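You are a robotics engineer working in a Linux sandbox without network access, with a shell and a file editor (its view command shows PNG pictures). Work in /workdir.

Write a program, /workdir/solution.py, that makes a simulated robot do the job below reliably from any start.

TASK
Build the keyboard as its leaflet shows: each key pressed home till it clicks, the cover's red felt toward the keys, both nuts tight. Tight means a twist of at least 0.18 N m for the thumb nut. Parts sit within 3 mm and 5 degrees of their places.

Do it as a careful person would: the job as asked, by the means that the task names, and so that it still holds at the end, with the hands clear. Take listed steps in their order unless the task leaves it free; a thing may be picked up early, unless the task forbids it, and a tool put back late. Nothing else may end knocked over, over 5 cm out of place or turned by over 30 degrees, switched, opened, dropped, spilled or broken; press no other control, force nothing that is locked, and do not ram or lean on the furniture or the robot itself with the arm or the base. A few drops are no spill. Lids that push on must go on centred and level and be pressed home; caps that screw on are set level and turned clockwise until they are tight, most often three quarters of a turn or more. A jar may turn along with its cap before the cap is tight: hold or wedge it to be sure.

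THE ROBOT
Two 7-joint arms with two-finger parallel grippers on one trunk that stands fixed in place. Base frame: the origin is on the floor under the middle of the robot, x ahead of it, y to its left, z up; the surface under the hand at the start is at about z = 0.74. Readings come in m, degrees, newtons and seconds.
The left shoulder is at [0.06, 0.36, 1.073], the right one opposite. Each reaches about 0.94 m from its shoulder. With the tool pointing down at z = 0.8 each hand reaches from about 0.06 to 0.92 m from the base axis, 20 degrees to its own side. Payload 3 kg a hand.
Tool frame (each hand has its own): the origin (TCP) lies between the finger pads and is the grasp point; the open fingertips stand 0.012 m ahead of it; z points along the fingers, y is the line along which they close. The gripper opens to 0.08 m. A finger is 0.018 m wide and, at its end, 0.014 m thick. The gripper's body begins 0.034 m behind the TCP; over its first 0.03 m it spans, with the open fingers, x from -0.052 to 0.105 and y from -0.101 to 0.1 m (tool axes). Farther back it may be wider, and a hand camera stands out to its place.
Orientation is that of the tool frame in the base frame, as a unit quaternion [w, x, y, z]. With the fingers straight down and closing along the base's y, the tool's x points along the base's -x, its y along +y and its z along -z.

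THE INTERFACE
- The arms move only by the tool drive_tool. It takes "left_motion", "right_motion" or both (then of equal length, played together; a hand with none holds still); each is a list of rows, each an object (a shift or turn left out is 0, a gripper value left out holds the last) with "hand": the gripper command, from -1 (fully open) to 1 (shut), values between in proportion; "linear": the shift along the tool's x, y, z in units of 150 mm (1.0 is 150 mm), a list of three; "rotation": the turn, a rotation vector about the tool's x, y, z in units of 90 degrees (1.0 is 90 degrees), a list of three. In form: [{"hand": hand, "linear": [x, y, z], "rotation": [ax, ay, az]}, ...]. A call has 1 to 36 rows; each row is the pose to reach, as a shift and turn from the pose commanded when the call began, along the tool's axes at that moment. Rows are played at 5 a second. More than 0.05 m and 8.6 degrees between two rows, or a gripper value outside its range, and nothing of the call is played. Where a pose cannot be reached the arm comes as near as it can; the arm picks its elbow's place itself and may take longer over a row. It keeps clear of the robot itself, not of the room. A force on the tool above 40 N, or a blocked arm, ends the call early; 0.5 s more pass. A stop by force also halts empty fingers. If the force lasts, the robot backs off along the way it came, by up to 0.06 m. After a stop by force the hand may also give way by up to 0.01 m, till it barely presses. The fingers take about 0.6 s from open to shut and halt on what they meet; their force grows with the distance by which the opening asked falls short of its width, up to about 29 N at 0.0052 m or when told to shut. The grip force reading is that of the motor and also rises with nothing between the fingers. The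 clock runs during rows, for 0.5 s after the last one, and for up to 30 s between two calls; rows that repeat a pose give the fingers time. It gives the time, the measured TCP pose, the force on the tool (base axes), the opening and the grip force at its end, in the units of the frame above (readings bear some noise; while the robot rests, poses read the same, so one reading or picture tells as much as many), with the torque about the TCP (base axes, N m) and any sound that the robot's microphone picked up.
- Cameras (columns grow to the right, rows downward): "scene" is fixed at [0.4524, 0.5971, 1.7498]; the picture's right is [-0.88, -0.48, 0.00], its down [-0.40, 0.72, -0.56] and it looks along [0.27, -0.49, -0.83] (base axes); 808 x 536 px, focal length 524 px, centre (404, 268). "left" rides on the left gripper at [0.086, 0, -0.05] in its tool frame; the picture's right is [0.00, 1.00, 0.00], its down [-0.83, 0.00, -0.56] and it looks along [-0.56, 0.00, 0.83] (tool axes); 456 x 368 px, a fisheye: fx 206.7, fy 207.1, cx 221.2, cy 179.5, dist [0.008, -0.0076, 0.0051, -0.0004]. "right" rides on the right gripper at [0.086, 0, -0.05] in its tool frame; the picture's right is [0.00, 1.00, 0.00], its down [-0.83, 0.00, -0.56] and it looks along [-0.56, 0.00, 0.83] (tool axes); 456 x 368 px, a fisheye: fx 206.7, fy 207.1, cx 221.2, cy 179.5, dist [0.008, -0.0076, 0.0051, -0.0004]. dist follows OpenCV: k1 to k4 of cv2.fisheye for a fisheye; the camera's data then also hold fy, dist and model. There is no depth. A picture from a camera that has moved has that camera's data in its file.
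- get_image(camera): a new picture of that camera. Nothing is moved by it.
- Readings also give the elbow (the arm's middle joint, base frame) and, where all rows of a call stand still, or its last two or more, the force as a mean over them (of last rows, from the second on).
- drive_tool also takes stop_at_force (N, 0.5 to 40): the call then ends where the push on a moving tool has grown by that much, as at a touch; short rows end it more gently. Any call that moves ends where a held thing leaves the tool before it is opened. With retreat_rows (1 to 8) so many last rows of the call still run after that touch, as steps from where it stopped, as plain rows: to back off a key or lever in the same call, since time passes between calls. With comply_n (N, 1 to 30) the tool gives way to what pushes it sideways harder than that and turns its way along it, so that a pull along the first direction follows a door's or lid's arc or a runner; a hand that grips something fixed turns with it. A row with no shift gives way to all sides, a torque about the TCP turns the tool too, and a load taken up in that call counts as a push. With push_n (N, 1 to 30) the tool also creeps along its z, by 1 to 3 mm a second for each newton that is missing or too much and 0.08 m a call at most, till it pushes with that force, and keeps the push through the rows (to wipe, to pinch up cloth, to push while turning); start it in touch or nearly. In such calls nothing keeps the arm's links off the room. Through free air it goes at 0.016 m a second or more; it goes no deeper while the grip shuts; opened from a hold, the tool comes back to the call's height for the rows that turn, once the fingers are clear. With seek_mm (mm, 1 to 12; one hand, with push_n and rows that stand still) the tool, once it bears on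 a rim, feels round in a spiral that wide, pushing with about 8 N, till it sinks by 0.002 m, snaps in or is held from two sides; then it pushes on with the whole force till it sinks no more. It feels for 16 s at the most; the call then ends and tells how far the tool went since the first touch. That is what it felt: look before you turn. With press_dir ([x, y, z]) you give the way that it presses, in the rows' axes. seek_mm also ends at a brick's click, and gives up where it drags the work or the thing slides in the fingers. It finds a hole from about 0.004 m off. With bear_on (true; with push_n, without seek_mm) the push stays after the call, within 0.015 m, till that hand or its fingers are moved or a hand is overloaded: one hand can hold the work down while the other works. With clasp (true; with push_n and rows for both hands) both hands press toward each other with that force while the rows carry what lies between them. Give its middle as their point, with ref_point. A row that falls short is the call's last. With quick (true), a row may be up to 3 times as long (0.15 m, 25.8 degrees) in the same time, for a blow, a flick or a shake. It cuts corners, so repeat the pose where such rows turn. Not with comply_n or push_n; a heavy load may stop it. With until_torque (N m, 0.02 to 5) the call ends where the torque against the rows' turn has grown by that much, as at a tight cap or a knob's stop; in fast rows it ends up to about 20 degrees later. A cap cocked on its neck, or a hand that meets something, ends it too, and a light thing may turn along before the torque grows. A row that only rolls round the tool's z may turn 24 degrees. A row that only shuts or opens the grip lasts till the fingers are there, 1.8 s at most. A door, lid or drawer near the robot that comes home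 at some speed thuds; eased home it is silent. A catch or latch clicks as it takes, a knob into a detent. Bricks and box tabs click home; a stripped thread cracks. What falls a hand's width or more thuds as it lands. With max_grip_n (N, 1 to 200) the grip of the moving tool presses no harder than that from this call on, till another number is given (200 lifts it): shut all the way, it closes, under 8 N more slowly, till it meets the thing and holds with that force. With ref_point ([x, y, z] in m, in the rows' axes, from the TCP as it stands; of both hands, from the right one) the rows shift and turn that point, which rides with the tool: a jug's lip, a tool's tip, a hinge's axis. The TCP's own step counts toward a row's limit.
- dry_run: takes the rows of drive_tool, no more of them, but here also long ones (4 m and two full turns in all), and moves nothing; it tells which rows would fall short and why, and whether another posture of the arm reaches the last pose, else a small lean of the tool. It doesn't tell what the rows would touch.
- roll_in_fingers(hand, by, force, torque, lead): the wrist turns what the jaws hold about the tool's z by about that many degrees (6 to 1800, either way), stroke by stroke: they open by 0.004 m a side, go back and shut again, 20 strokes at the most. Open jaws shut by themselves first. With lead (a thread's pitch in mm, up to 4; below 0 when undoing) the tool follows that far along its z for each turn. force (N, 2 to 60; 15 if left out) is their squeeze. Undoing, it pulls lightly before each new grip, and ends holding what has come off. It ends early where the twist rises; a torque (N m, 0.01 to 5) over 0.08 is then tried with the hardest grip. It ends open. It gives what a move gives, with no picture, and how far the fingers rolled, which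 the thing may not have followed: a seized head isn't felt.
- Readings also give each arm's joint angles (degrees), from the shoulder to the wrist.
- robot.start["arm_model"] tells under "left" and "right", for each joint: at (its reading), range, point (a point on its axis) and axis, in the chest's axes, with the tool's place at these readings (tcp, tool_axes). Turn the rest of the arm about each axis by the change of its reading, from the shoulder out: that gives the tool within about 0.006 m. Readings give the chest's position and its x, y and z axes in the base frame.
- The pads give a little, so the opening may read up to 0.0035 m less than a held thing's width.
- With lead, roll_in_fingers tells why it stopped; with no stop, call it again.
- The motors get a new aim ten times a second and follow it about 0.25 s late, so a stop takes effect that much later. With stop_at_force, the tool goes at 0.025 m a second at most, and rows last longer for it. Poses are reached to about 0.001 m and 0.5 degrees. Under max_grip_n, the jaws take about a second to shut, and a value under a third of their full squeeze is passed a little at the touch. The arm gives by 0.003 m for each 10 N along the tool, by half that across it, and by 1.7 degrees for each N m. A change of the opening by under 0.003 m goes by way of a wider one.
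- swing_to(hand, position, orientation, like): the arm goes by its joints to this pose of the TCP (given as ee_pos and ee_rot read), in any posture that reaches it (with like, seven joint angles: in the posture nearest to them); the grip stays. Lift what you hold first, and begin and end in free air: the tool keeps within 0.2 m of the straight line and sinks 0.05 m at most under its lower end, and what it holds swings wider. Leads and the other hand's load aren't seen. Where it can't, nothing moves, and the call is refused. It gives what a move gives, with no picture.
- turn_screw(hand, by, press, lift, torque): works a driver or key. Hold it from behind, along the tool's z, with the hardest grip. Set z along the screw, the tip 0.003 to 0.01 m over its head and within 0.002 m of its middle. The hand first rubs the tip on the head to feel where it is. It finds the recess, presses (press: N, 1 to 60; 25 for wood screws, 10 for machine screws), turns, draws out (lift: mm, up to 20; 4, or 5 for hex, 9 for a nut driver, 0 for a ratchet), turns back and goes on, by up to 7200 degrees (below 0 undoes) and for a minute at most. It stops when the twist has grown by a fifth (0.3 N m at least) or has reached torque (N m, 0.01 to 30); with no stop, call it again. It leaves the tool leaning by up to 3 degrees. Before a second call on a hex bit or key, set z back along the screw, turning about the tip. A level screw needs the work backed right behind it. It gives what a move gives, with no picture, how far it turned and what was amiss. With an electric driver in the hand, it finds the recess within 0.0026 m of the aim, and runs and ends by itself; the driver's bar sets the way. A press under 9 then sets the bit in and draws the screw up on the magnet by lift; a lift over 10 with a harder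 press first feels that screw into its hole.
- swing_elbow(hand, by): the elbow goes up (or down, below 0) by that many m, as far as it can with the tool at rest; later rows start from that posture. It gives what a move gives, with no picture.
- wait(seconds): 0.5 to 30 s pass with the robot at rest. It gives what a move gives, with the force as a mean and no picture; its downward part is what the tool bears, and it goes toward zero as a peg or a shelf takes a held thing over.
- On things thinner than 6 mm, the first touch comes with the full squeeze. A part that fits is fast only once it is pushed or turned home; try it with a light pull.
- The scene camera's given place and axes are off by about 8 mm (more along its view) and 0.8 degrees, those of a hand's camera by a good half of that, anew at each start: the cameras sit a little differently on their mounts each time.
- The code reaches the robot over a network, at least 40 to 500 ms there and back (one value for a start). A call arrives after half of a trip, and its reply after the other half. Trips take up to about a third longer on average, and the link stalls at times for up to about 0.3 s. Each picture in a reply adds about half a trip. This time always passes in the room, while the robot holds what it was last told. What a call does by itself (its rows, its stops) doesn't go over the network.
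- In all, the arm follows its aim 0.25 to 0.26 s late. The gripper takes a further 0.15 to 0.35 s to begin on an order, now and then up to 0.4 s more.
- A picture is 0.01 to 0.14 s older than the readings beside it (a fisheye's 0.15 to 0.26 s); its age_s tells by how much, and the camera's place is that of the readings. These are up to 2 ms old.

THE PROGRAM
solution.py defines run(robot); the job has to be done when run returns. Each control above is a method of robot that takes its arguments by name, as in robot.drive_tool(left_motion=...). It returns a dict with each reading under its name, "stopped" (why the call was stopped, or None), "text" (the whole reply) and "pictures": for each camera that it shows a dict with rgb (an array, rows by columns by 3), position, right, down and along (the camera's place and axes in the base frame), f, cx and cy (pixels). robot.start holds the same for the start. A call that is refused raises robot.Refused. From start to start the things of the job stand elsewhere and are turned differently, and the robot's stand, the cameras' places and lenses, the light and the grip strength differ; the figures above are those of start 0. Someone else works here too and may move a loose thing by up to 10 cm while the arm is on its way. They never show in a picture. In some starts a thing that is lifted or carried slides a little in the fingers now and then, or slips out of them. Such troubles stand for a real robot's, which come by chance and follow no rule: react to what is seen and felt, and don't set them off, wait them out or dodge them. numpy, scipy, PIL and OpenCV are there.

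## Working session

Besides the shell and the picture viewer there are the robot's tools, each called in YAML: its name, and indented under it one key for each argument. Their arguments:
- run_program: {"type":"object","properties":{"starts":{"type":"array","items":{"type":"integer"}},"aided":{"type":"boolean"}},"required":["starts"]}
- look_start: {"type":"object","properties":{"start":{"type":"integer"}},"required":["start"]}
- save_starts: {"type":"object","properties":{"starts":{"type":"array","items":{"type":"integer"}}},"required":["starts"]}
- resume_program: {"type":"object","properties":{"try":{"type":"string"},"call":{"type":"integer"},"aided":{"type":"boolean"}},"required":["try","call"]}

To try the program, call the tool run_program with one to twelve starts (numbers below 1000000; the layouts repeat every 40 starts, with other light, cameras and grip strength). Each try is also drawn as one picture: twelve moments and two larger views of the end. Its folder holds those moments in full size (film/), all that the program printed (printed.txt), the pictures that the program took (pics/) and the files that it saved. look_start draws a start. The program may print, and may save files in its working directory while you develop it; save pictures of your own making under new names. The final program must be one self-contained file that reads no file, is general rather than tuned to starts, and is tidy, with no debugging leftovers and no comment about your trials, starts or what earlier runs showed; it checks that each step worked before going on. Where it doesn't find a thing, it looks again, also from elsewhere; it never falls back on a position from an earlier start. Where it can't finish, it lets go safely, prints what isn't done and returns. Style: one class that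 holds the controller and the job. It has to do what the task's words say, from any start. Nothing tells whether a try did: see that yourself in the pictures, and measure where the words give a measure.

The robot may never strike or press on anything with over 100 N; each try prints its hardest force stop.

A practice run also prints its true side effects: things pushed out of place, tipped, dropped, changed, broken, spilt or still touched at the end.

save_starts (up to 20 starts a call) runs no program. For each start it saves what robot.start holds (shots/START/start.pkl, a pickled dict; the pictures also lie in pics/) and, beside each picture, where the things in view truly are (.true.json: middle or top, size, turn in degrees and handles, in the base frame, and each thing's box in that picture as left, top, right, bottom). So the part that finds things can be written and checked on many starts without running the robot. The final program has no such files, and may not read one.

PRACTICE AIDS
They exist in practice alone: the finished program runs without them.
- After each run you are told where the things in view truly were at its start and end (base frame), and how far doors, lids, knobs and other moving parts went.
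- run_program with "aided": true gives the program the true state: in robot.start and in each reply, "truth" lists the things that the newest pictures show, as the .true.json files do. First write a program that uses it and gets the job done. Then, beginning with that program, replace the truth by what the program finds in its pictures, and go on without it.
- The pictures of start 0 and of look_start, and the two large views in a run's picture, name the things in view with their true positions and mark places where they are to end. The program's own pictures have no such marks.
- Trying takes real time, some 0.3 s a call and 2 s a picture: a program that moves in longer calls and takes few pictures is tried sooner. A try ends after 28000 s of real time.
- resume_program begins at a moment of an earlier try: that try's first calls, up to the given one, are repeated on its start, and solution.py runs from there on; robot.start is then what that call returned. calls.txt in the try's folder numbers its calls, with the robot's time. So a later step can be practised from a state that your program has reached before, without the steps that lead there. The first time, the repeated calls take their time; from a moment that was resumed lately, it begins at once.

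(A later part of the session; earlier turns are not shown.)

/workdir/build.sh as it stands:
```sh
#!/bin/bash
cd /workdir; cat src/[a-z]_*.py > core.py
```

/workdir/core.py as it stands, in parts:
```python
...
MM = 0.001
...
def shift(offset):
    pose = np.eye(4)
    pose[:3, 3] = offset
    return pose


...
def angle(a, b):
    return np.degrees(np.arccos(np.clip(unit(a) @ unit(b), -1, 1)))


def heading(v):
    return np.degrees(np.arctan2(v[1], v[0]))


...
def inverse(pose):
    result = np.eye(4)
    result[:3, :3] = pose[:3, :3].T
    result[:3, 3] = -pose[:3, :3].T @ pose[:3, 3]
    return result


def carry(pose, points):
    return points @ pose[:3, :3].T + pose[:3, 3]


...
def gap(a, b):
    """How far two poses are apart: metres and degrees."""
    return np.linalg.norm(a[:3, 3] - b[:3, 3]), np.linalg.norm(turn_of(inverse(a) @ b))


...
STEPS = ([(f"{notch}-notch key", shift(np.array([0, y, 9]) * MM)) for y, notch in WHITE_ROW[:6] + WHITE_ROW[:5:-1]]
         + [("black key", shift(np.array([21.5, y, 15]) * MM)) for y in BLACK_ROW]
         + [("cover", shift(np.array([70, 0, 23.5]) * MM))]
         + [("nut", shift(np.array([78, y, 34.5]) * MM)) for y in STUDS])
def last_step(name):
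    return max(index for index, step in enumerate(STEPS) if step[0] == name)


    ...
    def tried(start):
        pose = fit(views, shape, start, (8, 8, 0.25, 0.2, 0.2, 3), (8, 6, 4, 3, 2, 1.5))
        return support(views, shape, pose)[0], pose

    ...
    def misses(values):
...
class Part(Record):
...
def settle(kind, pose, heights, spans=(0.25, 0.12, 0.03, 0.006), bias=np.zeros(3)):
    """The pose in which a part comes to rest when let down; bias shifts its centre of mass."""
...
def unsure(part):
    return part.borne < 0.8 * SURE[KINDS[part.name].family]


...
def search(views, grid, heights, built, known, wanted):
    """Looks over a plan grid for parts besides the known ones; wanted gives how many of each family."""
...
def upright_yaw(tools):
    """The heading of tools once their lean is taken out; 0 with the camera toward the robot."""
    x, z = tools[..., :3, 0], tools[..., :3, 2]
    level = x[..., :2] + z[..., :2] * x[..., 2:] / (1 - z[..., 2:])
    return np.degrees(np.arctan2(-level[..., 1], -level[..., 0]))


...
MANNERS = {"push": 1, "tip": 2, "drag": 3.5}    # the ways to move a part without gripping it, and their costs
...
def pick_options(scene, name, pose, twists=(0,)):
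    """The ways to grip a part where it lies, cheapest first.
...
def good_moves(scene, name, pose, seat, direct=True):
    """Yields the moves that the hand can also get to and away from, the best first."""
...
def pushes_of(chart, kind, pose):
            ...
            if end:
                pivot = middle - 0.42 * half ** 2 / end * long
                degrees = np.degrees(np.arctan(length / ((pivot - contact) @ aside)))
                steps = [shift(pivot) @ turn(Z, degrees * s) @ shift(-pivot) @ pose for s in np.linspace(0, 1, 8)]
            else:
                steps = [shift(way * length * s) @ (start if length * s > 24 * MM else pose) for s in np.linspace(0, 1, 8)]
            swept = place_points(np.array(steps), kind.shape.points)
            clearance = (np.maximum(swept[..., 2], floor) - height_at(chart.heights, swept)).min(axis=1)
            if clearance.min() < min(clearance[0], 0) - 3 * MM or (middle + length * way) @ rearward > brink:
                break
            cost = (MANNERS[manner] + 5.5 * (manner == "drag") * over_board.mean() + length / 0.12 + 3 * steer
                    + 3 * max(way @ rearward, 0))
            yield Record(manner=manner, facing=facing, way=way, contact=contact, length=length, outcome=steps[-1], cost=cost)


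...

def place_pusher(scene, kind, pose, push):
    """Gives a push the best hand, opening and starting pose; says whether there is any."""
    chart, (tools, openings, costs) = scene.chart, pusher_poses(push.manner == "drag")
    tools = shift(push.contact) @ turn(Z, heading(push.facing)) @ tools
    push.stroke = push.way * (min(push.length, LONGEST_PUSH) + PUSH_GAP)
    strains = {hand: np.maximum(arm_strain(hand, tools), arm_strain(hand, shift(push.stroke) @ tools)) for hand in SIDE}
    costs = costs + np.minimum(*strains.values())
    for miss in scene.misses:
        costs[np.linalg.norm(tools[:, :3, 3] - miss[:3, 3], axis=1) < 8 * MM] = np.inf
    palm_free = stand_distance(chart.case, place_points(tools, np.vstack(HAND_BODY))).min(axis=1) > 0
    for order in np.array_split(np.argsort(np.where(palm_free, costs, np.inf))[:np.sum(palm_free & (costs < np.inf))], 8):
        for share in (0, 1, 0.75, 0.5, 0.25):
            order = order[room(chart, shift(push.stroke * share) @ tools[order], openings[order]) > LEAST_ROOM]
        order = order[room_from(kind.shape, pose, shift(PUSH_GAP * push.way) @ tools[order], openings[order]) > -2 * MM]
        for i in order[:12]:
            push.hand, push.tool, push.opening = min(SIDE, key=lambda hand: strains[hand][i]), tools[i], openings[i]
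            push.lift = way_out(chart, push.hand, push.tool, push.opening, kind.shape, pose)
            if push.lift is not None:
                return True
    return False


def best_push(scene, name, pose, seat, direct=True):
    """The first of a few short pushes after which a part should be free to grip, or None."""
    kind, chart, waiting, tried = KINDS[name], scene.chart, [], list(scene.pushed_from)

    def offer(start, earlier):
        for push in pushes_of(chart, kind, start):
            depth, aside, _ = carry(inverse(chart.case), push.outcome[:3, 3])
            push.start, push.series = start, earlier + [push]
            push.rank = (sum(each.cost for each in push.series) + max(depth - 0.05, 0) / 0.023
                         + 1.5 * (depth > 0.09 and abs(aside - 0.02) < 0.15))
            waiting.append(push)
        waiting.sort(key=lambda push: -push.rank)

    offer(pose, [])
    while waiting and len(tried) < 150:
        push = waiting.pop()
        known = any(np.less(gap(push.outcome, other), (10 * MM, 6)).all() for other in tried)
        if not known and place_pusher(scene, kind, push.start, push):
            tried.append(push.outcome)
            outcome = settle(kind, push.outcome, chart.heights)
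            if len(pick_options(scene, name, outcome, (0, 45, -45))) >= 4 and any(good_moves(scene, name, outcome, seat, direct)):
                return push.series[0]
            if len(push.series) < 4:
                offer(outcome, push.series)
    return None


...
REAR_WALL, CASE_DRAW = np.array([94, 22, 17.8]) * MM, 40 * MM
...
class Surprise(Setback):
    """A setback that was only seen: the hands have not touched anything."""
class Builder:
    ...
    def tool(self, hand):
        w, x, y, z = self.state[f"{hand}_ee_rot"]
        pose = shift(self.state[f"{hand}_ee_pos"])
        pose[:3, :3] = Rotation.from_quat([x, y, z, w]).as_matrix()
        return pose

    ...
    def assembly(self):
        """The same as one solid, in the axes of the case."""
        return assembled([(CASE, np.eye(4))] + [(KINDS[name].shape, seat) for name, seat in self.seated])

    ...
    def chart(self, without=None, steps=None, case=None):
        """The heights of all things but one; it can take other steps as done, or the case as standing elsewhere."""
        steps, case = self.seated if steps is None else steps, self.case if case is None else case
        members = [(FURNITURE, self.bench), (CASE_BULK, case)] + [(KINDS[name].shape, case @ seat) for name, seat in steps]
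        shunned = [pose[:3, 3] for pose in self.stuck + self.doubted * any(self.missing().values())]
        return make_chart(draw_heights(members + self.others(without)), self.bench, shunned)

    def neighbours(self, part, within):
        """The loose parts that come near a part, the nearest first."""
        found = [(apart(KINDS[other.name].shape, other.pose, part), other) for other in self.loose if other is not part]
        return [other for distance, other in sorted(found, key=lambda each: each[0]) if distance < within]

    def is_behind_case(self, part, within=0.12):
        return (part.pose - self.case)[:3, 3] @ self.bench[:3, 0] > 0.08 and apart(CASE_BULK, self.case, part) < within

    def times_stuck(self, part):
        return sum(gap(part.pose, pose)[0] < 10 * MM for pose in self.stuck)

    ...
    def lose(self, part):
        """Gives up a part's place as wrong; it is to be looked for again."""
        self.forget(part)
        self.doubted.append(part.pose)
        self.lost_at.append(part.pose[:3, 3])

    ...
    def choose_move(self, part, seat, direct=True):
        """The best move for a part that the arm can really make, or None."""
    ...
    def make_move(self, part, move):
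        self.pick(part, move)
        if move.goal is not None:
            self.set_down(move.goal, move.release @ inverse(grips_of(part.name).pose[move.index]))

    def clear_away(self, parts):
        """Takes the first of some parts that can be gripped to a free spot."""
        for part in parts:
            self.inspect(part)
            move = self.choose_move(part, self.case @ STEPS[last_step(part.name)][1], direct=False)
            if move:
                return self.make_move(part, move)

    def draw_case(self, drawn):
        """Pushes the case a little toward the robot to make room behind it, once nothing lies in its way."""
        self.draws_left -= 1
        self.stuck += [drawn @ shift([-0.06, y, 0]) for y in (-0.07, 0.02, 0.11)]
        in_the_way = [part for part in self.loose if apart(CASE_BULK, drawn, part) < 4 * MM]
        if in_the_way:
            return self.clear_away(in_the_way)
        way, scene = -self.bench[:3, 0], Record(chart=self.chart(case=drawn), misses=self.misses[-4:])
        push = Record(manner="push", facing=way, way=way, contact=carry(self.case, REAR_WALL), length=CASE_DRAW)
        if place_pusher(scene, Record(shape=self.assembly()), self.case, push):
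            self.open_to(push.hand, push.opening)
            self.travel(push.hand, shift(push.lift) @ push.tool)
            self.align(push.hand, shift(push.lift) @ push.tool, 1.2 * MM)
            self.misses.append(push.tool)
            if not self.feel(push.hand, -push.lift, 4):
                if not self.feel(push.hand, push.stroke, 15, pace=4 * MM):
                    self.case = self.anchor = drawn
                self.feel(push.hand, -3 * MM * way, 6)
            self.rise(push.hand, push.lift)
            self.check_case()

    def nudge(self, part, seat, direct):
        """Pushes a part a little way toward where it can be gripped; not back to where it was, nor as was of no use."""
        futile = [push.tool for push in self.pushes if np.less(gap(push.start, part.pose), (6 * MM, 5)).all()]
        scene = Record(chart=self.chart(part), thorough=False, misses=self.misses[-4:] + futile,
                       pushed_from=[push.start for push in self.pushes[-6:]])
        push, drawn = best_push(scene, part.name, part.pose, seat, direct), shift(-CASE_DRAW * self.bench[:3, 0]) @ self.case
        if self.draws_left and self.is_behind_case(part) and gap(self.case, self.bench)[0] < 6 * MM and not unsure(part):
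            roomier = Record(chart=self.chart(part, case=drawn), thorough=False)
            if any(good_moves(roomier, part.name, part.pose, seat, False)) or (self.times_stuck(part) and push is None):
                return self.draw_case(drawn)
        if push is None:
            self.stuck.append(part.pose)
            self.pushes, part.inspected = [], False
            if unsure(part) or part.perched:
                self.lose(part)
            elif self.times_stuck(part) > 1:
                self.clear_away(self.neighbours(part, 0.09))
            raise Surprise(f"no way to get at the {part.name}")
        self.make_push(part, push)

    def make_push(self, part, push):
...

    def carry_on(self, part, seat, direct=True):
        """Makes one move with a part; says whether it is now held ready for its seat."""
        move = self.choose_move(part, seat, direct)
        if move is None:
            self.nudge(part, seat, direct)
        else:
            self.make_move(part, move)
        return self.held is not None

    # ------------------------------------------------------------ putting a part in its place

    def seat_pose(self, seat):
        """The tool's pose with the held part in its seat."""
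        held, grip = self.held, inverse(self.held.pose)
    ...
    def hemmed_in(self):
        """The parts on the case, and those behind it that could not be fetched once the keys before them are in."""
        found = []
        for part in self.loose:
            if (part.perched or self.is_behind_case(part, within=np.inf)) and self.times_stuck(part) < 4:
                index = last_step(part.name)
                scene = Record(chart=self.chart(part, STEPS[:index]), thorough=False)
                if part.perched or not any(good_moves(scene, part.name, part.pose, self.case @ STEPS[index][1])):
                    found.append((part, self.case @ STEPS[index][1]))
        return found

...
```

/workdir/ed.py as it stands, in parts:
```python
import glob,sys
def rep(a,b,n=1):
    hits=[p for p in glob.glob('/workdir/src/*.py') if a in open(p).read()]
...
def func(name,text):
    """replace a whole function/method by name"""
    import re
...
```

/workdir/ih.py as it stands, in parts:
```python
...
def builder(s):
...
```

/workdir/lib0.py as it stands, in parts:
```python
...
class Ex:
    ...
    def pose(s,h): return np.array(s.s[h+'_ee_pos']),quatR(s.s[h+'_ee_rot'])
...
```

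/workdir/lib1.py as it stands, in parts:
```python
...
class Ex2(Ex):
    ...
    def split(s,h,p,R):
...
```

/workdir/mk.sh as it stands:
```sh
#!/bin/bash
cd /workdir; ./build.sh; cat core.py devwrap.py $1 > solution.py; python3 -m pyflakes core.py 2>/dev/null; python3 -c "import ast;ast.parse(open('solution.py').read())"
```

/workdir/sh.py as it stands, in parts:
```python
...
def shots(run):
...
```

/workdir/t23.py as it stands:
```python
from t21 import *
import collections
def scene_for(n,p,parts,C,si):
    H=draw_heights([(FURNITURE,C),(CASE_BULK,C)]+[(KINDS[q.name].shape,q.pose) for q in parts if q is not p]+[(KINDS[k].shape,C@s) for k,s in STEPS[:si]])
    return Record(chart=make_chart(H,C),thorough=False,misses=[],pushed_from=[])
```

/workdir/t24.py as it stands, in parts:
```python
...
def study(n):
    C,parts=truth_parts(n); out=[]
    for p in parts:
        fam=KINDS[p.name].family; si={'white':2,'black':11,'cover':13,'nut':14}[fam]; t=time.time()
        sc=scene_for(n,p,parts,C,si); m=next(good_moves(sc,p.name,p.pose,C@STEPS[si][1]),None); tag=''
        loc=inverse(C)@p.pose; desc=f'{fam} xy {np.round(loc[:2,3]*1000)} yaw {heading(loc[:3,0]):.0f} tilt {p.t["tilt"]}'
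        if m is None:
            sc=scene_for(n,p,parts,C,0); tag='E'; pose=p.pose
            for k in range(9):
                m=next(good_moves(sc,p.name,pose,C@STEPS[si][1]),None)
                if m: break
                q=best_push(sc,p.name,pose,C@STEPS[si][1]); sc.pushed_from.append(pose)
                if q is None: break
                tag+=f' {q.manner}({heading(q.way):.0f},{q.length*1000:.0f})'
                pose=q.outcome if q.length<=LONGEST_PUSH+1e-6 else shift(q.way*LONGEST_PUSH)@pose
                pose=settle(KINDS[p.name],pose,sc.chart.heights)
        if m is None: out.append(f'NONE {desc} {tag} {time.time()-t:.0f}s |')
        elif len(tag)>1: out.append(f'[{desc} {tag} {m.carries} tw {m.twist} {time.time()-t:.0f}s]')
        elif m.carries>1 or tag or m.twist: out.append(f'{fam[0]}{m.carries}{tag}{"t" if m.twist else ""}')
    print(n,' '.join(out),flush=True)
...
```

```bash
cd /workdir; export OMP_NUM_THREADS=1 OPENBLAS_NUM_THREADS=1; python3 - <<'EOF'
from ed import *
rep("""        way, scene = -self.bench[:3, 0], Record(chart=self.chart(case=drawn), misses=self.misses[-4:])
""","""        way = -self.bench[:3, 0]
        scene = Record(chart=self.chart(case=shift(8 * MM * way) @ drawn), misses=self.misses[-4:])
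""")
EOF
./build.sh; cat > t37.py <<'EOF'
from ih import *
for r,n in (('023_start27',195),('023_start39',123),('023_start39',302),('023_start39',810)):
    s=[s for s in shots(r) if s['n']<=n][-1]; b=builder(s); way=-b.bench[:3,0]; drawn=shift(CASE_DRAW*way)@b.case
    scene=Record(chart=b.chart(case=shift(8*MM*way)@drawn),misses=[])
    push=Record(manner="push",facing=way,way=way,contact=carry(b.case,REAR_WALL),length=CASE_DRAW)
    ok=place_pusher(scene,Record(shape=b.assembly()),b.case,push)
    print(r,n,np.round(b.case[:3,3],3),ok,ok and (push.hand,np.round(carry(inverse(b.case),push.tool[:3,3])*1000),upright_yaw(push.tool),angle(push.tool[:3,2],-Z),push.opening,push.lift))
    for p in b.loose:
        if b.is_behind_case(p):
            seat=b.case@STEPS[last_step(p.name)][1]; o=[]
            for c in (b.case,drawn):
                sc=Record(chart=b.chart(p,case=c),thorough=False,misses=[],pushed_from=[]); m=next(good_moves(sc,p.name,p.pose,seat,False),None)
                q=None if m else best_push(sc,p.name,p.pose,seat,False)
                o.append(f'tw{m.twist} lean {angle(m.tool[:3,2],-Z):.0f}' if m else q and f'{q.manner} {heading(q.way):.0f} {q.length}')
            print('   ',p.name,np.round(carry(inverse(b.case),p.pose[:3,3])*1000),round(heading(p.pose[:3,0])),round(angle(p.pose[:3,2],Z)),o)
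EOF
python3 t37.py; ./lq 022_start39 88 420 'best_push|choose_move|inspect|SETBACK' | cut -c1-190 | sed 's/ sc .* | / | /' | head -30
```

```text
023_start27 195 [ 0.66 -0.07  0.77] True ('right', array([106.,  22.,  22.]), np.float64(0.08201897316918554), np.float64(8.000000000815339), np.float64(0.0), array([0.  , 0.  , 0.05]))
    left-notch key [ 90. 198.  -5.] -3 0 ['tw0 lean 8', 'tw0 lean 8']
    black key [153.  46.  -8.] 68 90 ['push 158 0.018000000000000002', 'tw0 lean 38']
    nut [ 123. -176.   -8.] 0 0 ['tw0 lean 0', 'tw0 lean 0']
023_start39 123 [ 0.71 -0.02  0.77] True ('left', array([104.,  22.,  24.]), np.float64(0.1268101338744564), np.float64(24.000000000257415), np.float64(0.0), array([0.  , 0.  , 0.05]))
    cover [ 107. -197.   -9.] -114 0 ['tw0 lean 8', 'tw0 lean 8']
    left-notch key [ 90. 198.  -5.] -3 0 ['tw0 lean 0', 'tw0 lean 0']
    both-notch key [141.  98.  -5.] 95 0 ['push -175 0.03', 'push -175 0.045']
    both-notch key [ 96. 281.  -5.] 161 0 ['tw0 lean 0', 'tw0 lean 0']
    black key [158. -20.   1.] 116 0 ['tip -154 0.045', 'tw0 lean 38']
023_start39 302 [ 0.71 -0.02  0.77] True ('left', array([104.,  22.,  24.]), np.float64(0.1268101338744564), np.float64(24.000000000257415), np.float64(0.0), array([0.  , 0.  , 0.05]))
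    cover [ 107. -197.   -9.] -114 0 ['tw0 lean 8', 'tw0 lean 8']
    left-notch key [ 90. 198.  -5.] -3 0 ['tw0 lean 0', 'tw0 lean 0']
    right-notch key [118. 120.  -5.] 96 91 ['drag -84 0.03', 'tip -174 0.045']
    both-notch key [ 96. 281.  -5.] 161 0 ['tw0 lean 0', 'tw0 lean 0']
    black key [161. -26.   1.] 117 0 ['tip -153 0.025', 'tw-25 lean 43']
023_start39 810 [ 0.71 -0.02  0.77] True ('left', array([104.,  22.,  24.]), np.float64(0.1268101338744564), np.float64(24.000000000257415), np.float64(0.0), array([0.  , 0.  , 0.05]))
    cover [ 107. -197.   -9.] -114 0 ['tw0 lean 0', 'tw0 lean 0']
    left-notch key [ 90. 198.  -5.] -3 0 ['tw0 lean 0', 'tw0 lean 0']
    right-notch key [124. -98.  -3.] 90 89 ['push 90 0.03', 'tip -180 0.025']
    both-notch key [ 96. 281.  -5.] 161 0 ['tw0 lean 0', 'tw0 lean 0']
    black key [160. -24.   1.] 117 0 ['drag 117 0.055', 'tw-25 lean 38']
#97 inspect <cover [816.7 -217.9 757 0.1 0 -113.9] | d [-1.3 1.1 0] yaw 0 tilt 0/0>
#105 inspect <black key [705.5 -437 754.9 0 0 -171.1] | d [-0.5 1 -0.1] yaw -0 tilt 0/0>
#113 inspect <black key [838.6 -450.5 755 0 0 7.6] | d [-1.4 1.5 0] yaw -0 tilt 0/0>
#123 inspect <both-notch key [852.1 77.4 760.9 0 -0.1 94.6] | d [0.1 0.4 -0.1] yaw 1 tilt 0/0>
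#123 best_push = <push left [829.9 67.8 779.8] yaw 5 lean 24 op 80 way 5 len 0.03>
#143 inspect <both-notch key [860.4 78.4 761 0 0 97.4] | d [0.4 0.4 0] yaw 0 tilt 0/0>
#143 best_push = <push left [870.8 120.3 776.3] yaw -173 lean 38 op 0 way -173 len 0.018000000000000002>
#163 inspect <both-notch key [853.6 77.1 760.9 0 -0.1 101.8] | d [0.6 0.1 -0.1] yaw -0 tilt 0/0> 
#173 inspect <black key [868 -40.8 767.1 0 0 115.6] | d [0 0.2 0.1] yaw -0 tilt 0/0>
#173 best_push = <tip right [878.3 -24.4 791.9] yaw -167 lean 38 op 0 way -154 len 0.045>
#196 inspect <black key [848 -48.3 757.9 -54.6 -88.3 88.3] | d [-2 0.7 -0.1] yaw -162 tilt 90/90>
#197 choose_move = <move right [849.8 -47.4 773.9] yaw 27 lean 24 op 80 tw 0 n 3 cost 8.6 -> [609 -200 773.9] yaw 120 lean 24>
#226 inspect <right-notch key [589 -104.2 761.4 -0.1 0 63.3] | d [-1 0.8 0.4] yaw 0 tilt 0/0>
#227 choose_move = <move right [584.4 -106.4 777.3] yaw 63 lean 0 op 32 tw 0 n 1 cost 0.8 -> [705.3 63.9 791] yaw 0 lean 0> 
#251 choose_move = <move left [845.7 108.9 774.3] yaw -18 lean 16 op 80 tw 60 n 2 cost 10.6 -> [502.8 37.9 762.4] yaw -180 lean 16> 
#283 inspect <both-notch key [548.8 148.3 760.8 0 0 -116.5] | d [-0.2 0.3 -0.2] yaw 0 tilt 0/0>
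#284 choose_move = <move left [550.6 151.9 776.7] yaw -117 lean 0 op 26 tw 0 n 1 cost 1.4 -> [705.5 37.3 791.4] yaw 0 lean 0> 
#318 inspect <left-notch key [799.9 177.1 760.7 0.1 0 -2.7] | d [-0.1 0.1 -0.3] yaw 0 tilt 0/0>
#319 choose_move = <move left [795.8 174.2 776.5] yaw -3 lean 0 op 32 tw 0 n 1 cost 1.0 -> [706 10.7 791.2] yaw 0 lean 0> 
#358 inspect <right-notch key [614.8 409.6 748.7 0 0 -177.6] | d [-0.2 0.6 -0.3] yaw 0 tilt 0/0> 
#359 choose_move = <move left [618.9 406.6 765.9] yaw 2 lean 0 op 32 tw 0 n 1 cost 2.1 -> [705.9 -6.6 792.4] yaw -180 lean 0> 
#395 inspect <both-notch key [464.6 37.9 748.8 0 0 -0.1] | d [-0.4 -0.1 -0.2] yaw -0 tilt 0/0>
#397 choose_move = <move right [460.5 37.9 764.7] yaw -0 lean 0 op 26 tw 0 n 1 cost 1.5 -> [706.1 -33.7 790.7] yaw 0 lean 0> 
```

```bash
cd /workdir; awk '/#12[4-9] |#13[0-6] /' runs/022_start39/log.txt | grep -v picture | cut -c1-210 | tail -9; echo; awk '/#1[45][0-9] /' runs/022_start39/log.txt | grep "stop_at" | cut -c1-210; echo; awk '/#12[4-9] |#1[34][0-9] /' runs/023_start39/log.txt | grep "stop_at" | cut -c1-210; echo;  awk '/#3[789][0-9] /' runs/023_start39/log.txt | grep "stop_at" | cut -c1-210; sed -n 1,60p src/c_kit.py | grep -n "white" -A12 | head -50; grep -n "def fingers" -A8 src/*.py; grep -n "^HAND_BODY" -A3 src/*.py
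```

```text
  243.6 #128   . l 2 [] [830.6  68.9 834.8] yaw 4 lean 24 F [-0.4, -0.2, 0.3] M -0.03 w 79.9 j5 6  
  244.8 #129   . l 2 [] [830.   67.4 834.5] yaw 4 lean 24 F [-0.3, -0.4, 0.4] M 0.01 w 79.9 j5 6  
  248.7 #130   . l 16 ['stop_at_force'] [829.7  67.4 779.3] yaw 4 lean 24 F [0.4, -0.5, -0.1] M 0.0 w 79.9 j5 6  
  250.5 #131   . l 9 ['stop_at_force'] [843.8  68.6 779.9] yaw 4 lean 24 F [-0.9, -1.1, -0.7] M -0.01 w 79.9 j5 6  STOP stopped in row 5 (left hand): the force on the tool changed by as much as was asked; the c
  251.8 #132   . l 3 ['stop_at_force'] [841.2  69.4 779.4] yaw 4 lean 24 F [0.9, -0.7, -0.7] M 0.0 w 79.9 j5 6  
  253.6 #133   . l 5 ['quick'] [841.6  68.1 834.4] yaw 5 lean 24 F [0.0, -0.4, 0.0] M 0.03 w 79.9 j5 5  
  253.6 #133  inspect <both-notch key [858.8  79.3 760.9   0.   -0.1 117. ] sc 1.07 b 0.81 in 0.89 ar 0.00 ld 0.05 riv no0.56 le0.84 ri0.82 | d [ 6.8  2.3 -0.1] yaw 23 tilt 0/0>
  255.9 #135   . l 5 ['quick'] [840.4  68.2 839.7] yaw 5 lean 24 F [-0.6, 0.6, 0.4] M 0.01 w 79.9 j5 5  
  258.9 #136   . l 11 ['quick'] [833.   69.8 847.1] yaw -83 lean 18 F [-0.6, 0.9, 0.0] M -0.01 w 79.9 j5 -13  

  286.5 #148   . l 16 ['stop_at_force'] [870.5 121.1 776.9] yaw -173 lean 38 F [-0.8, 0.2, -1.1] M 0.02 w 0.0 j5 -46  
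  291.8 #152   . l 7 ['stop_at_force'] [858.4 117.4 777.8] yaw -172 lean 38 F [-0.4, -0.7, 0.0] M -0.04 w 0.0 j5 -48  STOP stopped in row 5 (left hand): the force on the tool changed by as much as was asked; th
  293.2 #153   . l 3 ['stop_at_force'] [861.8 118.2 777. ] yaw -173 lean 38 F [-0.3, 0.2, -0.1] M 0.01 w 0.0 j5 -47  

  217.5 #128   . l 16 ['stop_at_force'] [859.5 159.9 776.7] yaw 5 lean 24 F [-0.4, -0.2, 0.3] M -0.03 w 79.9 j5 6  
  221.1 #130   . l 9 ['stop_at_force'] [833.3 157.1 778.9] yaw 5 lean 24 F [-0.2, 0.7, 4.0] M -0.06 w 79.8 j5 8  STOP stopped in row 8 (left hand): the force on the tool changed by as much as was asked; the com
  222.4 #131   . l 3 ['stop_at_force'] [837.7 157.3 778.6] yaw 5 lean 24 F [0.6, 0.2, 3.9] M 0.05 w 79.7 j5 8  

  657.8 #375   . l 16 ['stop_at_force'] [856.5 103.1 769.5] yaw -7 lean 24 F [0.0, 0.5, 0.3] M -0.01 w 0.0 j5 4  
  659.6 #376   . l 7 ['stop_at_force'] [845.7 104.  770.1] yaw -7 lean 24 F [-0.7, 0.4, 0.6] M 0.02 w 0.0 j5 4  STOP stopped in row 5 (left hand): the force on the tool changed by as much as was asked; the comm
  661.0 #377   . l 3 ['stop_at_force'] [847.9 103.6 769.3] yaw -7 lean 24 F [0.3, -0.4, 0.1] M 0.0 w 0.0 j5 3  
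24:def white_key(left_notch, right_notch):
25-    tail = (-11 + 6.25 * right_notch, 11 - 6.25 * left_notch)
26-    middle, width = sum(tail) / 2, tail[1] - tail[0]
27-    places = [(x, middle, width) for x in (-4, 14, 32, 48)] + [(-32, 0, 22), (-49, 0, 22)]
28-    return part_kind(
29:        "white", "light", solid(box((-60, -18), (-11, 11), (-9, 9)), box((-19, 60), tail, (-9, 9))),
30-        holds=[(axis, (side, -side), (x, y, 0), (0, w, 18))
31-               for axis, side in ((Y, Z), (Z, Y)) for x, y, w in places],
32-        holes=[((-40, 0, -9), -Z), ((40, middle, -9), -Z)])
33-
34-
35-def black_key():
36-    raised = np.vstack([box((-38.3, 22.5), (-5.9, 5.9), [2.6]), box((-32, 22.5), (-4.8, 4.8), [14.5])])
37-    return part_kind(
38-        "black", "dark", solid(box((-38.3, 38.5), (-5.9, 5.9), (-15, 2.7)), raised),
39-        holds=[(axis, (side, -side), (x, 0, 0), (0, 11, 30))
40-               for axis, side in ((Y, Z), (Z, Y)) for x in (-4, -21, 12)]
41-        + [(X, (Y, -Y), (0, 0, z), (77, 12, 0)) for z in (-6, -2, -10)]
src/c_kit.py:70:def fingers(opening_mm):
src/c_kit.py-71-    """Both fingers' pieces, in the tool frame like the body with its camera and wrist."""
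src/c_kit.py-72-    pieces = []
src/c_kit.py-73-    for side in (-1, 1):
src/c_kit.py-74-        inner, step, tip, knuckle = side * (opening_mm / 2 + np.array([0, 3, 14, 26]))
src/c_kit.py-75-        pieces += [box((-9, 9), (inner, tip), (-7, 12.4)),
src/c_kit.py-76-                   np.vstack([box((-9, 9), (step, tip), [-6]), box((-11, 11), (step, knuckle), (-28, -35))])]
src/c_kit.py-77-    return pieces
src/c_kit.py-78-
src/c_kit.py:66:HAND_BODY = [PALM, box((-52, -20), (-18, 18), (-85, -45)), drum(0, 0, 55, (-290, -128), sides=8),
src/c_kit.py-67-             np.vstack([box([x], (-16, 16), [z]) for x, z in ((101, -54), (79, -66), (115, -76), (93, -90))])]
src/c_kit.py-68-
src/c_kit.py-69-
```

```bash
cd /workdir; cat > pu2.py <<'EOF'
import glob,re,numpy as np
for f in sorted(glob.glob('runs/02[0-9]_*/log.txt')):
    L=open(f).read().split('\n')
    for i,l in enumerate(L):
        m=re.search(r'#(\d+) +best_push = <(push|tip) \w+ \[(.*?)\] yaw (\S+) lean (\d+) op (\d+) way (\S+) len ([\d.]+)',l)
        if not m: continue
        S=[]
        for x in L[i+1:i+22]:
            if 'inspect' in x or 'draw_case' in x: break
            if 'stop_at_force' in x: S.append(x)
        if len(S)<2: continue
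        p=lambda x:np.array(re.search(r"\] \[(.*?)\] yaw",x)[1].split(),float)
        d=p(S[1])-np.array(m[3].split(),float)
        print(f[6:8]+'_'+f[14:16],m[1],m[2],'yaw',m[4],'lean',m[5],'op',m[6],'way',m[7],'len',round(min(float(m[8]),.055)*1000)+4,'did %.0f dz %.1f'%(np.hypot(*d[:2]),d[2]),re.search(r'F (\[.*?\])',S[1])[1],'STOP' if 'STOP' in S[1] else '')
EOF
python3 pu2.py
```

```text
21_10 188 push yaw -3 lean 31 op 80 way 177 len 49 did 48 dz 0.1 [1.6, -1.1, 2.9] 
21_10 204 tip yaw 171 lean 43 op 80 way -176 len 49 did 50 dz -0.7 [0.4, -0.2, 0.0] 
21_10 234 tip yaw 172 lean 43 op 0 way 172 len 49 did 49 dz 0.6 [-0.7, 0.5, -0.2] 
21_12 107 push yaw 179 lean 38 op 0 way 179 len 34 did 14 dz 0.5 [0.0, 0.3, 0.4] STOP
21_12 128 push yaw 14 lean 16 op 0 way 1 len 34 did 33 dz 0.0 [0.1, -0.7, 0.0] 
21_13 361 push yaw 7 lean 24 op 0 way -173 len 49 did 15 dz -0.1 [0.7, -0.6, -0.2] STOP
21_13 970 push yaw 11 lean 0 op 0 way -169 len 22 did 21 dz -0.5 [0.0, -0.3, 0.1] 
21_13 1536 push yaw 90 lean 0 op 0 way -90 len 22 did 11 dz 0.5 [0.8, -0.1, -0.4] STOP
21_15 209 push yaw 170 lean 43 op 0 way -113 len 34 did 35 dz 0.9 [0.0, 0.9, 1.3] 
21_16 443 push yaw 1 lean 0 op 0 way 1 len 22 did 23 dz 0.0 [0.6, 0.3, 0.0] 
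21_17 262 push yaw -58 lean 0 op 0 way 122 len 22 did 23 dz -0.7 [-0.1, 0.2, 0.3] 
21_17 296 push yaw -37 lean 0 op 0 way 143 len 22 did 22 dz -0.8 [-0.8, -0.1, -0.9] 
21_28 217 push yaw -13 lean 24 op 80 way -90 len 49 did 49 dz 0.2 [-0.4, 0.5, 0.2] 
21_28 238 push yaw -0 lean 24 op 0 way -90 len 34 did 34 dz -0.3 [0.6, 0.3, 0.0] 
21_28 379 push yaw -0 lean 31 op 80 way -90 len 22 did 22 dz -1.0 [0.2, -0.6, 0.2] 
21_28 688 push yaw -3 lean 0 op 0 way 87 len 22 did 22 dz -0.9 [-0.8, -0.5, -0.9] 
21_7/ 157 push yaw 0 lean 38 op 80 way 0 len 22 did 14 dz 3.1 [0.2, 0.5, 0.1] STOP
21_7/ 247 push yaw -0 lean 31 op 0 way -90 len 34 did 34 dz -0.1 [0.0, 0.2, 0.4] 
21_7/ 476 push yaw -0 lean 31 op 80 way 180 len 59 did 61 dz 0.7 [-0.7, 0.6, 0.0] 
22_10 99 push yaw -3 lean 31 op 80 way 177 len 49 did 48 dz 0.5 [0.5, 0.2, -0.4] 
22_10 181 push yaw -10 lean 24 op 80 way -95 len 59 did 25 dz 0.9 [1.0, 0.7, 0.5] STOP
22_10 204 tip yaw 173 lean 43 op 0 way 173 len 49 did 48 dz -0.3 [-0.5, -0.4, -0.2] 
22_10 256 push yaw -172 lean 48 op 80 way 93 len 34 did 33 dz -0.8 [0.3, -1.5, 2.3] 
22_21 93 push yaw -7 lean 24 op 0 way 83 len 34 did 34 dz -0.1 [0.5, -0.4, 0.0] 
22_21 112 push yaw 172 lean 48 op 0 way 172 len 34 did 17 dz 0.5 [-0.7, -0.3, -0.3] STOP
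22_21 129 push yaw -7 lean 31 op 0 way 173 len 22 did 11 dz 0.9 [-0.8, 0.6, 0.8] STOP
22_21 148 push yaw -7 lean 24 op 0 way 173 len 49 did 9 dz 0.8 [-0.4, 0.3, 0.9] STOP
22_23 104 push yaw -0 lean 8 op 0 way 98 len 59 did 59 dz -0.2 [-0.5, -1.0, 0.2] 
22_23 127 push yaw -1 lean 8 op 0 way 97 len 59 did 59 dz 0.0 [0.4, 0.5, -1.0] 
22_23 149 push yaw -2 lean 8 op 0 way 96 len 59 did 59 dz -1.0 [-0.7, 0.1, -0.5] 
22_23 180 push yaw -173 lean 43 op 0 way 104 len 59 did 59 dz -0.2 [-0.7, 0.1, 0.0] 
22_23 198 push yaw -176 lean 48 op 0 way -176 len 22 did 16 dz 1.7 [0.6, 0.3, 0.2] STOP
22_23 219 push yaw -173 lean 43 op 0 way 105 len 59 did 60 dz 0.6 [-0.2, -0.1, -0.5] 
22_23 241 push yaw 7 lean 31 op 0 way -173 len 49 did 7 dz 0.1 [-0.8, 0.7, 0.2] STOP
22_23 264 push yaw 9 lean 24 op 0 way -171 len 49 did 8 dz -0.1 [0.1, 0.1, 0.5] STOP
22_23 317 push yaw 9 lean 31 op 80 way 176 len 49 did 3 dz 0.9 [0.1, -1.2, -0.4] STOP
22_25 100 push yaw -174 lean 43 op 80 way 173 len 34 did 17 dz 3.2 [0.1, 0.1, 0.4] STOP
22_25 117 push yaw -1 lean 24 op 0 way -1 len 22 did 22 dz 0.3 [0.0, 0.1, -0.4] 
22_25 136 push yaw -169 lean 43 op 80 way -169 len 49 did 12 dz 2.7 [1.5, 0.0, 3.4] STOP
22_25 153 push yaw 179 lean 43 op 0 way -168 len 49 did 12 dz 3.3 [0.2, -1.2, 0.1] STOP
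22_25 172 push yaw -165 lean 38 op 80 way -165 len 49 did 14 dz 2.7 [1.3, 0.4, 3.0] STOP
22_25 190 push yaw 19 lean 24 op 80 way -161 len 34 did 19 dz 2.9 [-0.4, 0.3, 1.3] STOP
22_27 97 tip yaw 170 lean 43 op 80 way 157 len 29 did 29 dz -0.9 [-0.4, 0.1, -0.1] 
22_27 116 push yaw -22 lean 16 op 0 way -22 len 22 did 22 dz -0.4 [-0.5, 0.2, 0.1] 
22_30 105 push yaw 9 lean 24 op 0 way -4 len 34 did 34 dz 0.3 [-0.4, 0.4, -0.7] 
22_30 412 push yaw -1 lean 31 op 0 way 179 len 34 did 32 dz 0.0 [-0.3, 0.3, -0.4] STOP
22_30 909 push yaw 160 lean 48 op 80 way 160 len 59 did 58 dz 1.1 [1.1, -0.6, 2.1] 
22_31 102 push yaw -7 lean 24 op 80 way 104 len 59 did 47 dz -0.4 [0.0, 0.2, 0.5] STOP
22_37 98 push yaw -11 lean 24 op 0 way -11 len 34 did 34 dz 0.1 [-0.2, 0.0, 0.4] 
22_37 120 push yaw -8 lean 16 op 0 way -98 len 34 did 35 dz 0.3 [0.3, -1.3, -0.6] 
22_37 144 push yaw -8 lean 16 op 80 way 172 len 49 did 32 dz -0.6 [0.0, 0.1, 0.9] STOP
22_39 123 push yaw 5 lean 24 op 80 way 5 len 34 did 14 dz 0.1 [-0.9, -1.1, -0.7] STOP
22_39 143 push yaw -173 lean 38 op 0 way -173 len 22 did 13 dz 1.5 [-0.4, -0.7, 0.0] STOP
22_39 173 tip yaw -167 lean 38 op 0 way -154 len 49 did 48 dz 0.0 [-0.6, -0.5, -0.1] 
22_7/ 241 push yaw 0 lean 31 op 0 way -90 len 34 did 35 dz -0.1 [-0.2, -0.1, -0.4] 
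22_7/ 263 push yaw 180 lean 48 op 80 way 180 len 49 did 19 dz 4.0 [-0.3, -0.2, 0.0] STOP
22_7/ 280 push yaw 176 lean 48 op 0 way 176 len 49 did 13 dz 2.3 [1.3, 0.1, -0.1] STOP
22_7/ 299 push yaw -0 lean 31 op 0 way -90 len 22 did 23 dz -0.1 [0.0, -0.9, 0.4] 
22_7/ 341 push yaw -2 lean 24 op 0 way -92 len 34 did 35 dz -1.1 [-0.1, 0.0, -0.7] 
22_7/ 363 push yaw 178 lean 43 op 0 way 178 len 22 did 13 dz 0.5 [-0.6, -0.7, -0.7] STOP
22_7/ 383 push yaw -4 lean 24 op 80 way -4 len 34 did 34 dz -0.3 [-0.1, 1.0, 0.1] 
22_7/ 399 push yaw 175 lean 48 op 80 way 175 len 34 did 18 dz 3.6 [-0.2, 0.3, -0.1] STOP
22_7/ 416 push yaw 172 lean 43 op 0 way 172 len 22 did 12 dz 1.6 [-0.2, 0.1, -0.1] STOP
22_7/ 577 push yaw -179 lean 48 op 0 way -179 len 49 did 9 dz 0.7 [0.1, 0.5, -1.4] STOP
22_7/ 595 push yaw 179 lean 48 op 0 way 179 len 49 did 19 dz 3.8 [-0.4, 0.9, -0.3] STOP
22_7/ 612 push yaw -3 lean 38 op 0 way 177 len 34 did 11 dz 0.3 [0.4, 0.1, 0.7] STOP
22_7/ 635 push yaw -7 lean 31 op 0 way 173 len 22 did 4 dz -0.2 [-0.2, 0.0, -0.8] STOP
22_7/ 655 push yaw -9 lean 31 op 0 way -99 len 34 did 34 dz 0.0 [0.3, -0.3, 0.1] 
23_27 134 tip yaw 169 lean 43 op 80 way 156 len 29 did 30 dz 0.4 [0.1, -0.2, 1.1] 
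23_27 219 push yaw -9 lean 24 op 80 way 158 len 22 did 23 dz -0.3 [0.4, -0.5, -0.2] 
23_39 123 push yaw 5 lean 24 op 80 way -175 len 34 did 28 dz 2.9 [-0.2, 0.7, 4.0] STOP
23_39 158 push yaw 18 lean 8 op 80 way -94 len 34 did 33 dz -1.3 [-0.1, 0.2, 0.2] 
23_39 194 push yaw 8 lean 16 op 80 way 98 len 59 did 58 dz -0.3 [-0.1, 0.4, 0.1] 
23_39 370 push yaw -7 lean 24 op 0 way 173 len 22 did 11 dz 0.2 [-0.7, 0.4, 0.6] STOP
23_39 428 push yaw 14 lean 8 op 80 way -89 len 34 did 22 dz -1.4 [0.2, -0.2, 0.0] STOP
23_39 451 push yaw 2 lean 16 op 0 way -88 len 59 did 59 dz -0.6 [0.1, 0.0, 0.6] 
23_39 490 push yaw 2 lean 24 op 0 way -88 len 34 did 35 dz 0.2 [0.6, 0.7, -0.3] 
23_39 529 push yaw -179 lean 24 op 0 way -89 len 59 did 58 dz -0.3 [0.4, -0.3, -0.4] 
23_39 580 push yaw 2 lean 16 op 80 way -88 len 59 did 58 dz 0.7 [0.5, 0.4, -0.2] 
23_39 618 push yaw 2 lean 24 op 80 way -88 len 34 did 34 dz -0.1 [-0.2, 0.3, -0.1] 
23_39 658 push yaw 2 lean 16 op 0 way 92 len 59 did 59 dz -0.7 [0.5, -0.6, -0.4] 
23_39 773 push yaw -180 lean 24 op 0 way -90 len 59 did 58 dz 1.1 [-0.2, -0.3, 0.4] 
```

```bash
cd /workdir; export OMP_NUM_THREADS=1 OPENBLAS_NUM_THREADS=1; cat > p_fix4.py <<'EOF'
from ed import *
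rep("""            if clearance.min() < min(clearance[0], 0) - 3 * MM or (middle + length * way) @ rearward > brink:
                break
            cost = (MANNERS[manner] + 5.5 * (manner == "drag") * over_board.mean() + length / 0.12 + 3 * steer
                    + 3 * max(way @ rearward, 0))
            yield Record(manner=manner, facing=facing, way=way, contact=contact, length=length, outcome=steps[-1], cost=cost)
""","""            farthest = carry(steps[-1], kind.middle) if half > 45 * MM else middle + length * way
            if clearance.min() < min(clearance[0], 0) - 3 * MM or farthest @ rearward > brink:
                break
            cost = MANNERS[manner] + 5.5 * (manner == "drag") * over_board.mean() + length / 0.12 + 3 * steer
            yield Record(manner=manner, facing=facing, way=way, contact=contact, length=length, outcome=steps[-1],
                         cost=cost, may_jam=kind.family == "white" and manner == "push" and abs(way @ long) < 0.5)
""")
rep("""    costs = costs + np.minimum(*strains.values())
    for miss""","""    costs = costs + np.minimum(*strains.values()) + 4 * jams(push, tools)
    for miss""")
rep('''def place_pusher(scene, kind, pose, push):''','''def jams(push, tools):
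    """Whether a key pushed from its side would tip up and wedge itself under fingers that lean over it."""
    return push.may_jam * (tools[..., :3, 2] @ push.way < -0.2)


def place_pusher(scene, kind, pose, push):''')
rep("""        if not known and place_pusher(scene, kind, push.start, push):
            tried.append(push.outcome)
            outcome = settle(kind, push.outcome, chart.heights)
            if len(pick_options(scene, name, outcome, (0, 45, -45))) >= 4 and any(good_moves(scene, name, outcome, seat, direct)):
                return push.series[0]
            if len(push.series) < 4:
                offer(outcome, push.series)
""","""        if known or not place_pusher(scene, kind, push.start, push):
            continue
        if jams(push, push.tool):
            push.may_jam, push.cost, push.rank = False, push.cost + 4, push.rank + 4
            waiting.append(push)
            continue
        tried.append(push.outcome)
        outcome = settle(kind, push.outcome, chart.heights)
        if len(pick_options(scene, name, outcome, (0, 45, -45))) >= 4 and any(good_moves(scene, name, outcome, seat, direct)):
            return push.series[0]
        if len(push.series) < 4:
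            offer(outcome, push.series)
""")
rep("""            waiting.append(push)
        waiting.sort(key=lambda push: -push.rank)
""","""            waiting.append(push)
""")
rep("""        push = waiting.pop()
""","""        waiting.sort(key=lambda push: -push.rank)
        push = waiting.pop()
""")
rep("contact=carry(self.case, REAR_WALL), length=CASE_DRAW)","contact=carry(self.case, REAR_WALL), length=CASE_DRAW, may_jam=False)")
func("is_behind_case",'''
    def lies_behind(self, part, half_width=np.inf):
        """Whether a part lies farther from the robot than the case, and no farther than half_width to its side."""
        depth, aside, _ = (part.pose - self.case)[:3, 3] @ self.bench[:3, :3]
        return depth > 0.08 and abs(aside - REAR_WALL[1]) < half_width
''')
rep("self.is_behind_case(part, within=np.inf)","self.lies_behind(part)")
func("nudge",'''
    def nudge(self, part, seat, direct):
        """Pushes a part a little way toward where it can be gripped; not back to where it was, nor as was of no use."""
        futile = [push.tool for push in self.pushes if np.less(gap(push.start, part.pose), (6 * MM, 5)).all()]
        scene = Record(chart=self.chart(part), thorough=False, misses=self.misses[-4:] + futile,
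                       pushed_from=[push.start for push in self.pushes[-6:]])
        push = best_push(scene, part.name, part.pose, seat, direct)
        if push:
            return self.make_push(part, push)
        self.stuck.append(part.pose)
        self.pushes, part.inspected = [], False
        if unsure(part) or part.perched:
            self.lose(part)
        elif self.times_stuck(part) > 1:
            self.clear_away(self.neighbours(part, 0.09))
        raise Surprise(f"no way to get at the {part.name}")
''')
func("carry_on",'''
    def carry_on(self, part, seat, direct=True):
        """Makes one move with a part, or one that helps to get at it; says whether it is now held ready for its seat."""
        move = self.choose_move(part, seat, direct)
        if move:
            self.make_move(part, move)
        elif (self.draws_left and gap(self.case, self.bench)[0] < 6 * MM and self.lies_behind(part, 0.17)
              and not unsure(part) and not part.perched):
            self.draw_case()
        else:
            self.nudge(part, seat, direct)
        return self.held is not None
''')
rep('''    def draw_case(self, drawn):
        """Pushes the case a little toward the robot to make room behind it, once nothing lies in its way."""
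        self.draws_left -= 1
''','''    def draw_case(self):
        """Pushes the case a little toward the robot to make room behind it, once nothing lies in its way."""
        way = -self.bench[:3, 0]
        drawn = shift(CASE_DRAW * way) @ self.case
        self.draws_left -= 1
''')
rep("""        way = -self.bench[:3, 0]
        scene = Record(chart=self.chart(case=shift""","""        scene = Record(chart=self.chart(case=shift""")
EOF
python3 p_fix4.py; ./mk.sh; sed -i 's/(CASE_BULK,C)\]/(CASE_BULK,C@shift(-0.04*X*DR[0]))]/; s/^import collections/import collections; DR=[0]/' t23.py; python3 - <<'EOF'
s=open('t24.py').read()
s=s.replace("sc=scene_for(n,p,parts,C,si); m=","DR[0]=0; sc=scene_for(n,p,parts,C,si); m=")
s=s.replace("                if m: break\n","                if m: break\n                if not DR[0] and loc[0,3]>0.08 and abs(loc[1,3]-0.022)<0.17: DR[0]=1; tag+=' DRAW'; sc=scene_for(n,p,parts,C,0); continue\n")
s=s.replace("{q.length*1000:.0f})'","{q.length*1000:.0f},L{q.tool[:3,2]@q.way:.1f})'")
open('t24.py','w').write(s)
EOF
(timeout 200 python3 t24.py 27 7 10 13 21 12 > o1.txt 2>&1 &) ; timeout 200 python3 t24.py 23 25 30 31 37 39 2>&1 | cut -c1-400; cat o1.txt | cut -c1-400
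```

```text
23 [white xy [172. 218.] yaw -83 tilt 0 E push(105,90,L-0.1) push(97,30,L0.0) push(7,30,L0.6) 2 tw 45 9s] [white xy [124.  40.] yaw 90 tilt 0 E DRAW 2 tw -60 1s]
25 c2 [white xy [161.  93.] yaw 83 tilt 0 E DRAW push(-97,55,L0.0) push(-7,18,L0.6) 2 tw -45 2s]
30 w3 [white xy [138. 366.] yaw -88 tilt 0 E push(2,18,L0.1) 2 tw -60 1s] [white xy [147.  77.] yaw -94 tilt 0 E DRAW push(-4,18,L0.4) 2 tw -45 1s] [black xy [ 142. -399.] yaw 179 tilt 104 E drag(179,90,L-0.4) push(179,55,L-0.1) 3 tw 0 3s] b2
31 w3 w2 b2 [black xy [158. -13.] yaw 97 tilt 0 E DRAW 2 tw 0 1s]
37 w2t [black xy [ 166. -110.] yaw 54 tilt 0 E DRAW 2 tw 45 1s]
39 w2 [white xy [142.  98.] yaw 94 tilt 0 E DRAW push(4,30,L0.5) 2 tw 45 1s] [black xy [158. -20.] yaw 116 tilt 0 E DRAW 2 tw -25 1s] b2
27 w3 [black xy [173.  36.] yaw 67 tilt 0 E DRAW 2 tw 45 1s]
7 [white xy [176. 362.] yaw -90 tilt 0 E push(90,30,L0.0) push(98,140,L-0.1) push(98,90,L-0.1) drag(180,45,L-0.5) 2 tw -45 19s] b2 [nut xy [ 171. -250.] yaw 141 tilt 0 E push(-90,18,L0.0) 2 tw 0 2s]
10 [white xy [144. 436.] yaw 87 tilt 8 E push(-101,90,L-0.1) 2 tw -60 1s] [black xy [169.  36.] yaw 83 tilt 0 E DRAW 2 tw 0 0s] [black xy [170. -90.] yaw -86 tilt 0 E DRAW 2 tw 0 1s]
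```

```bash
cd /workdir; sleep 8; cat o1.txt | tail -3 | cut -c1-400; rm -rf src_bak6; cp -r src src_bak6
```

```text
13 w2t w2 b2Et [black xy [ 176. -376.] yaw -73 tilt 17 E tip(-163,25,L-0.7) 3 tw -45 2s] b2 b2 [nut xy [-100. -381.] yaw -49 tilt 90 E push(-90,18,L-0.0) 2 tw 0 1s]
21 [white xy [153. 142.] yaw 83 tilt 0 E DRAW push(-105,200,L-0.1) 2 tw -60 1s] b3
12 w3 w2 [white xy [142.  77.] yaw 88 tilt 0 E DRAW push(-2,18,L0.3) 2 tw -60 1s] b2t b2 b2
```

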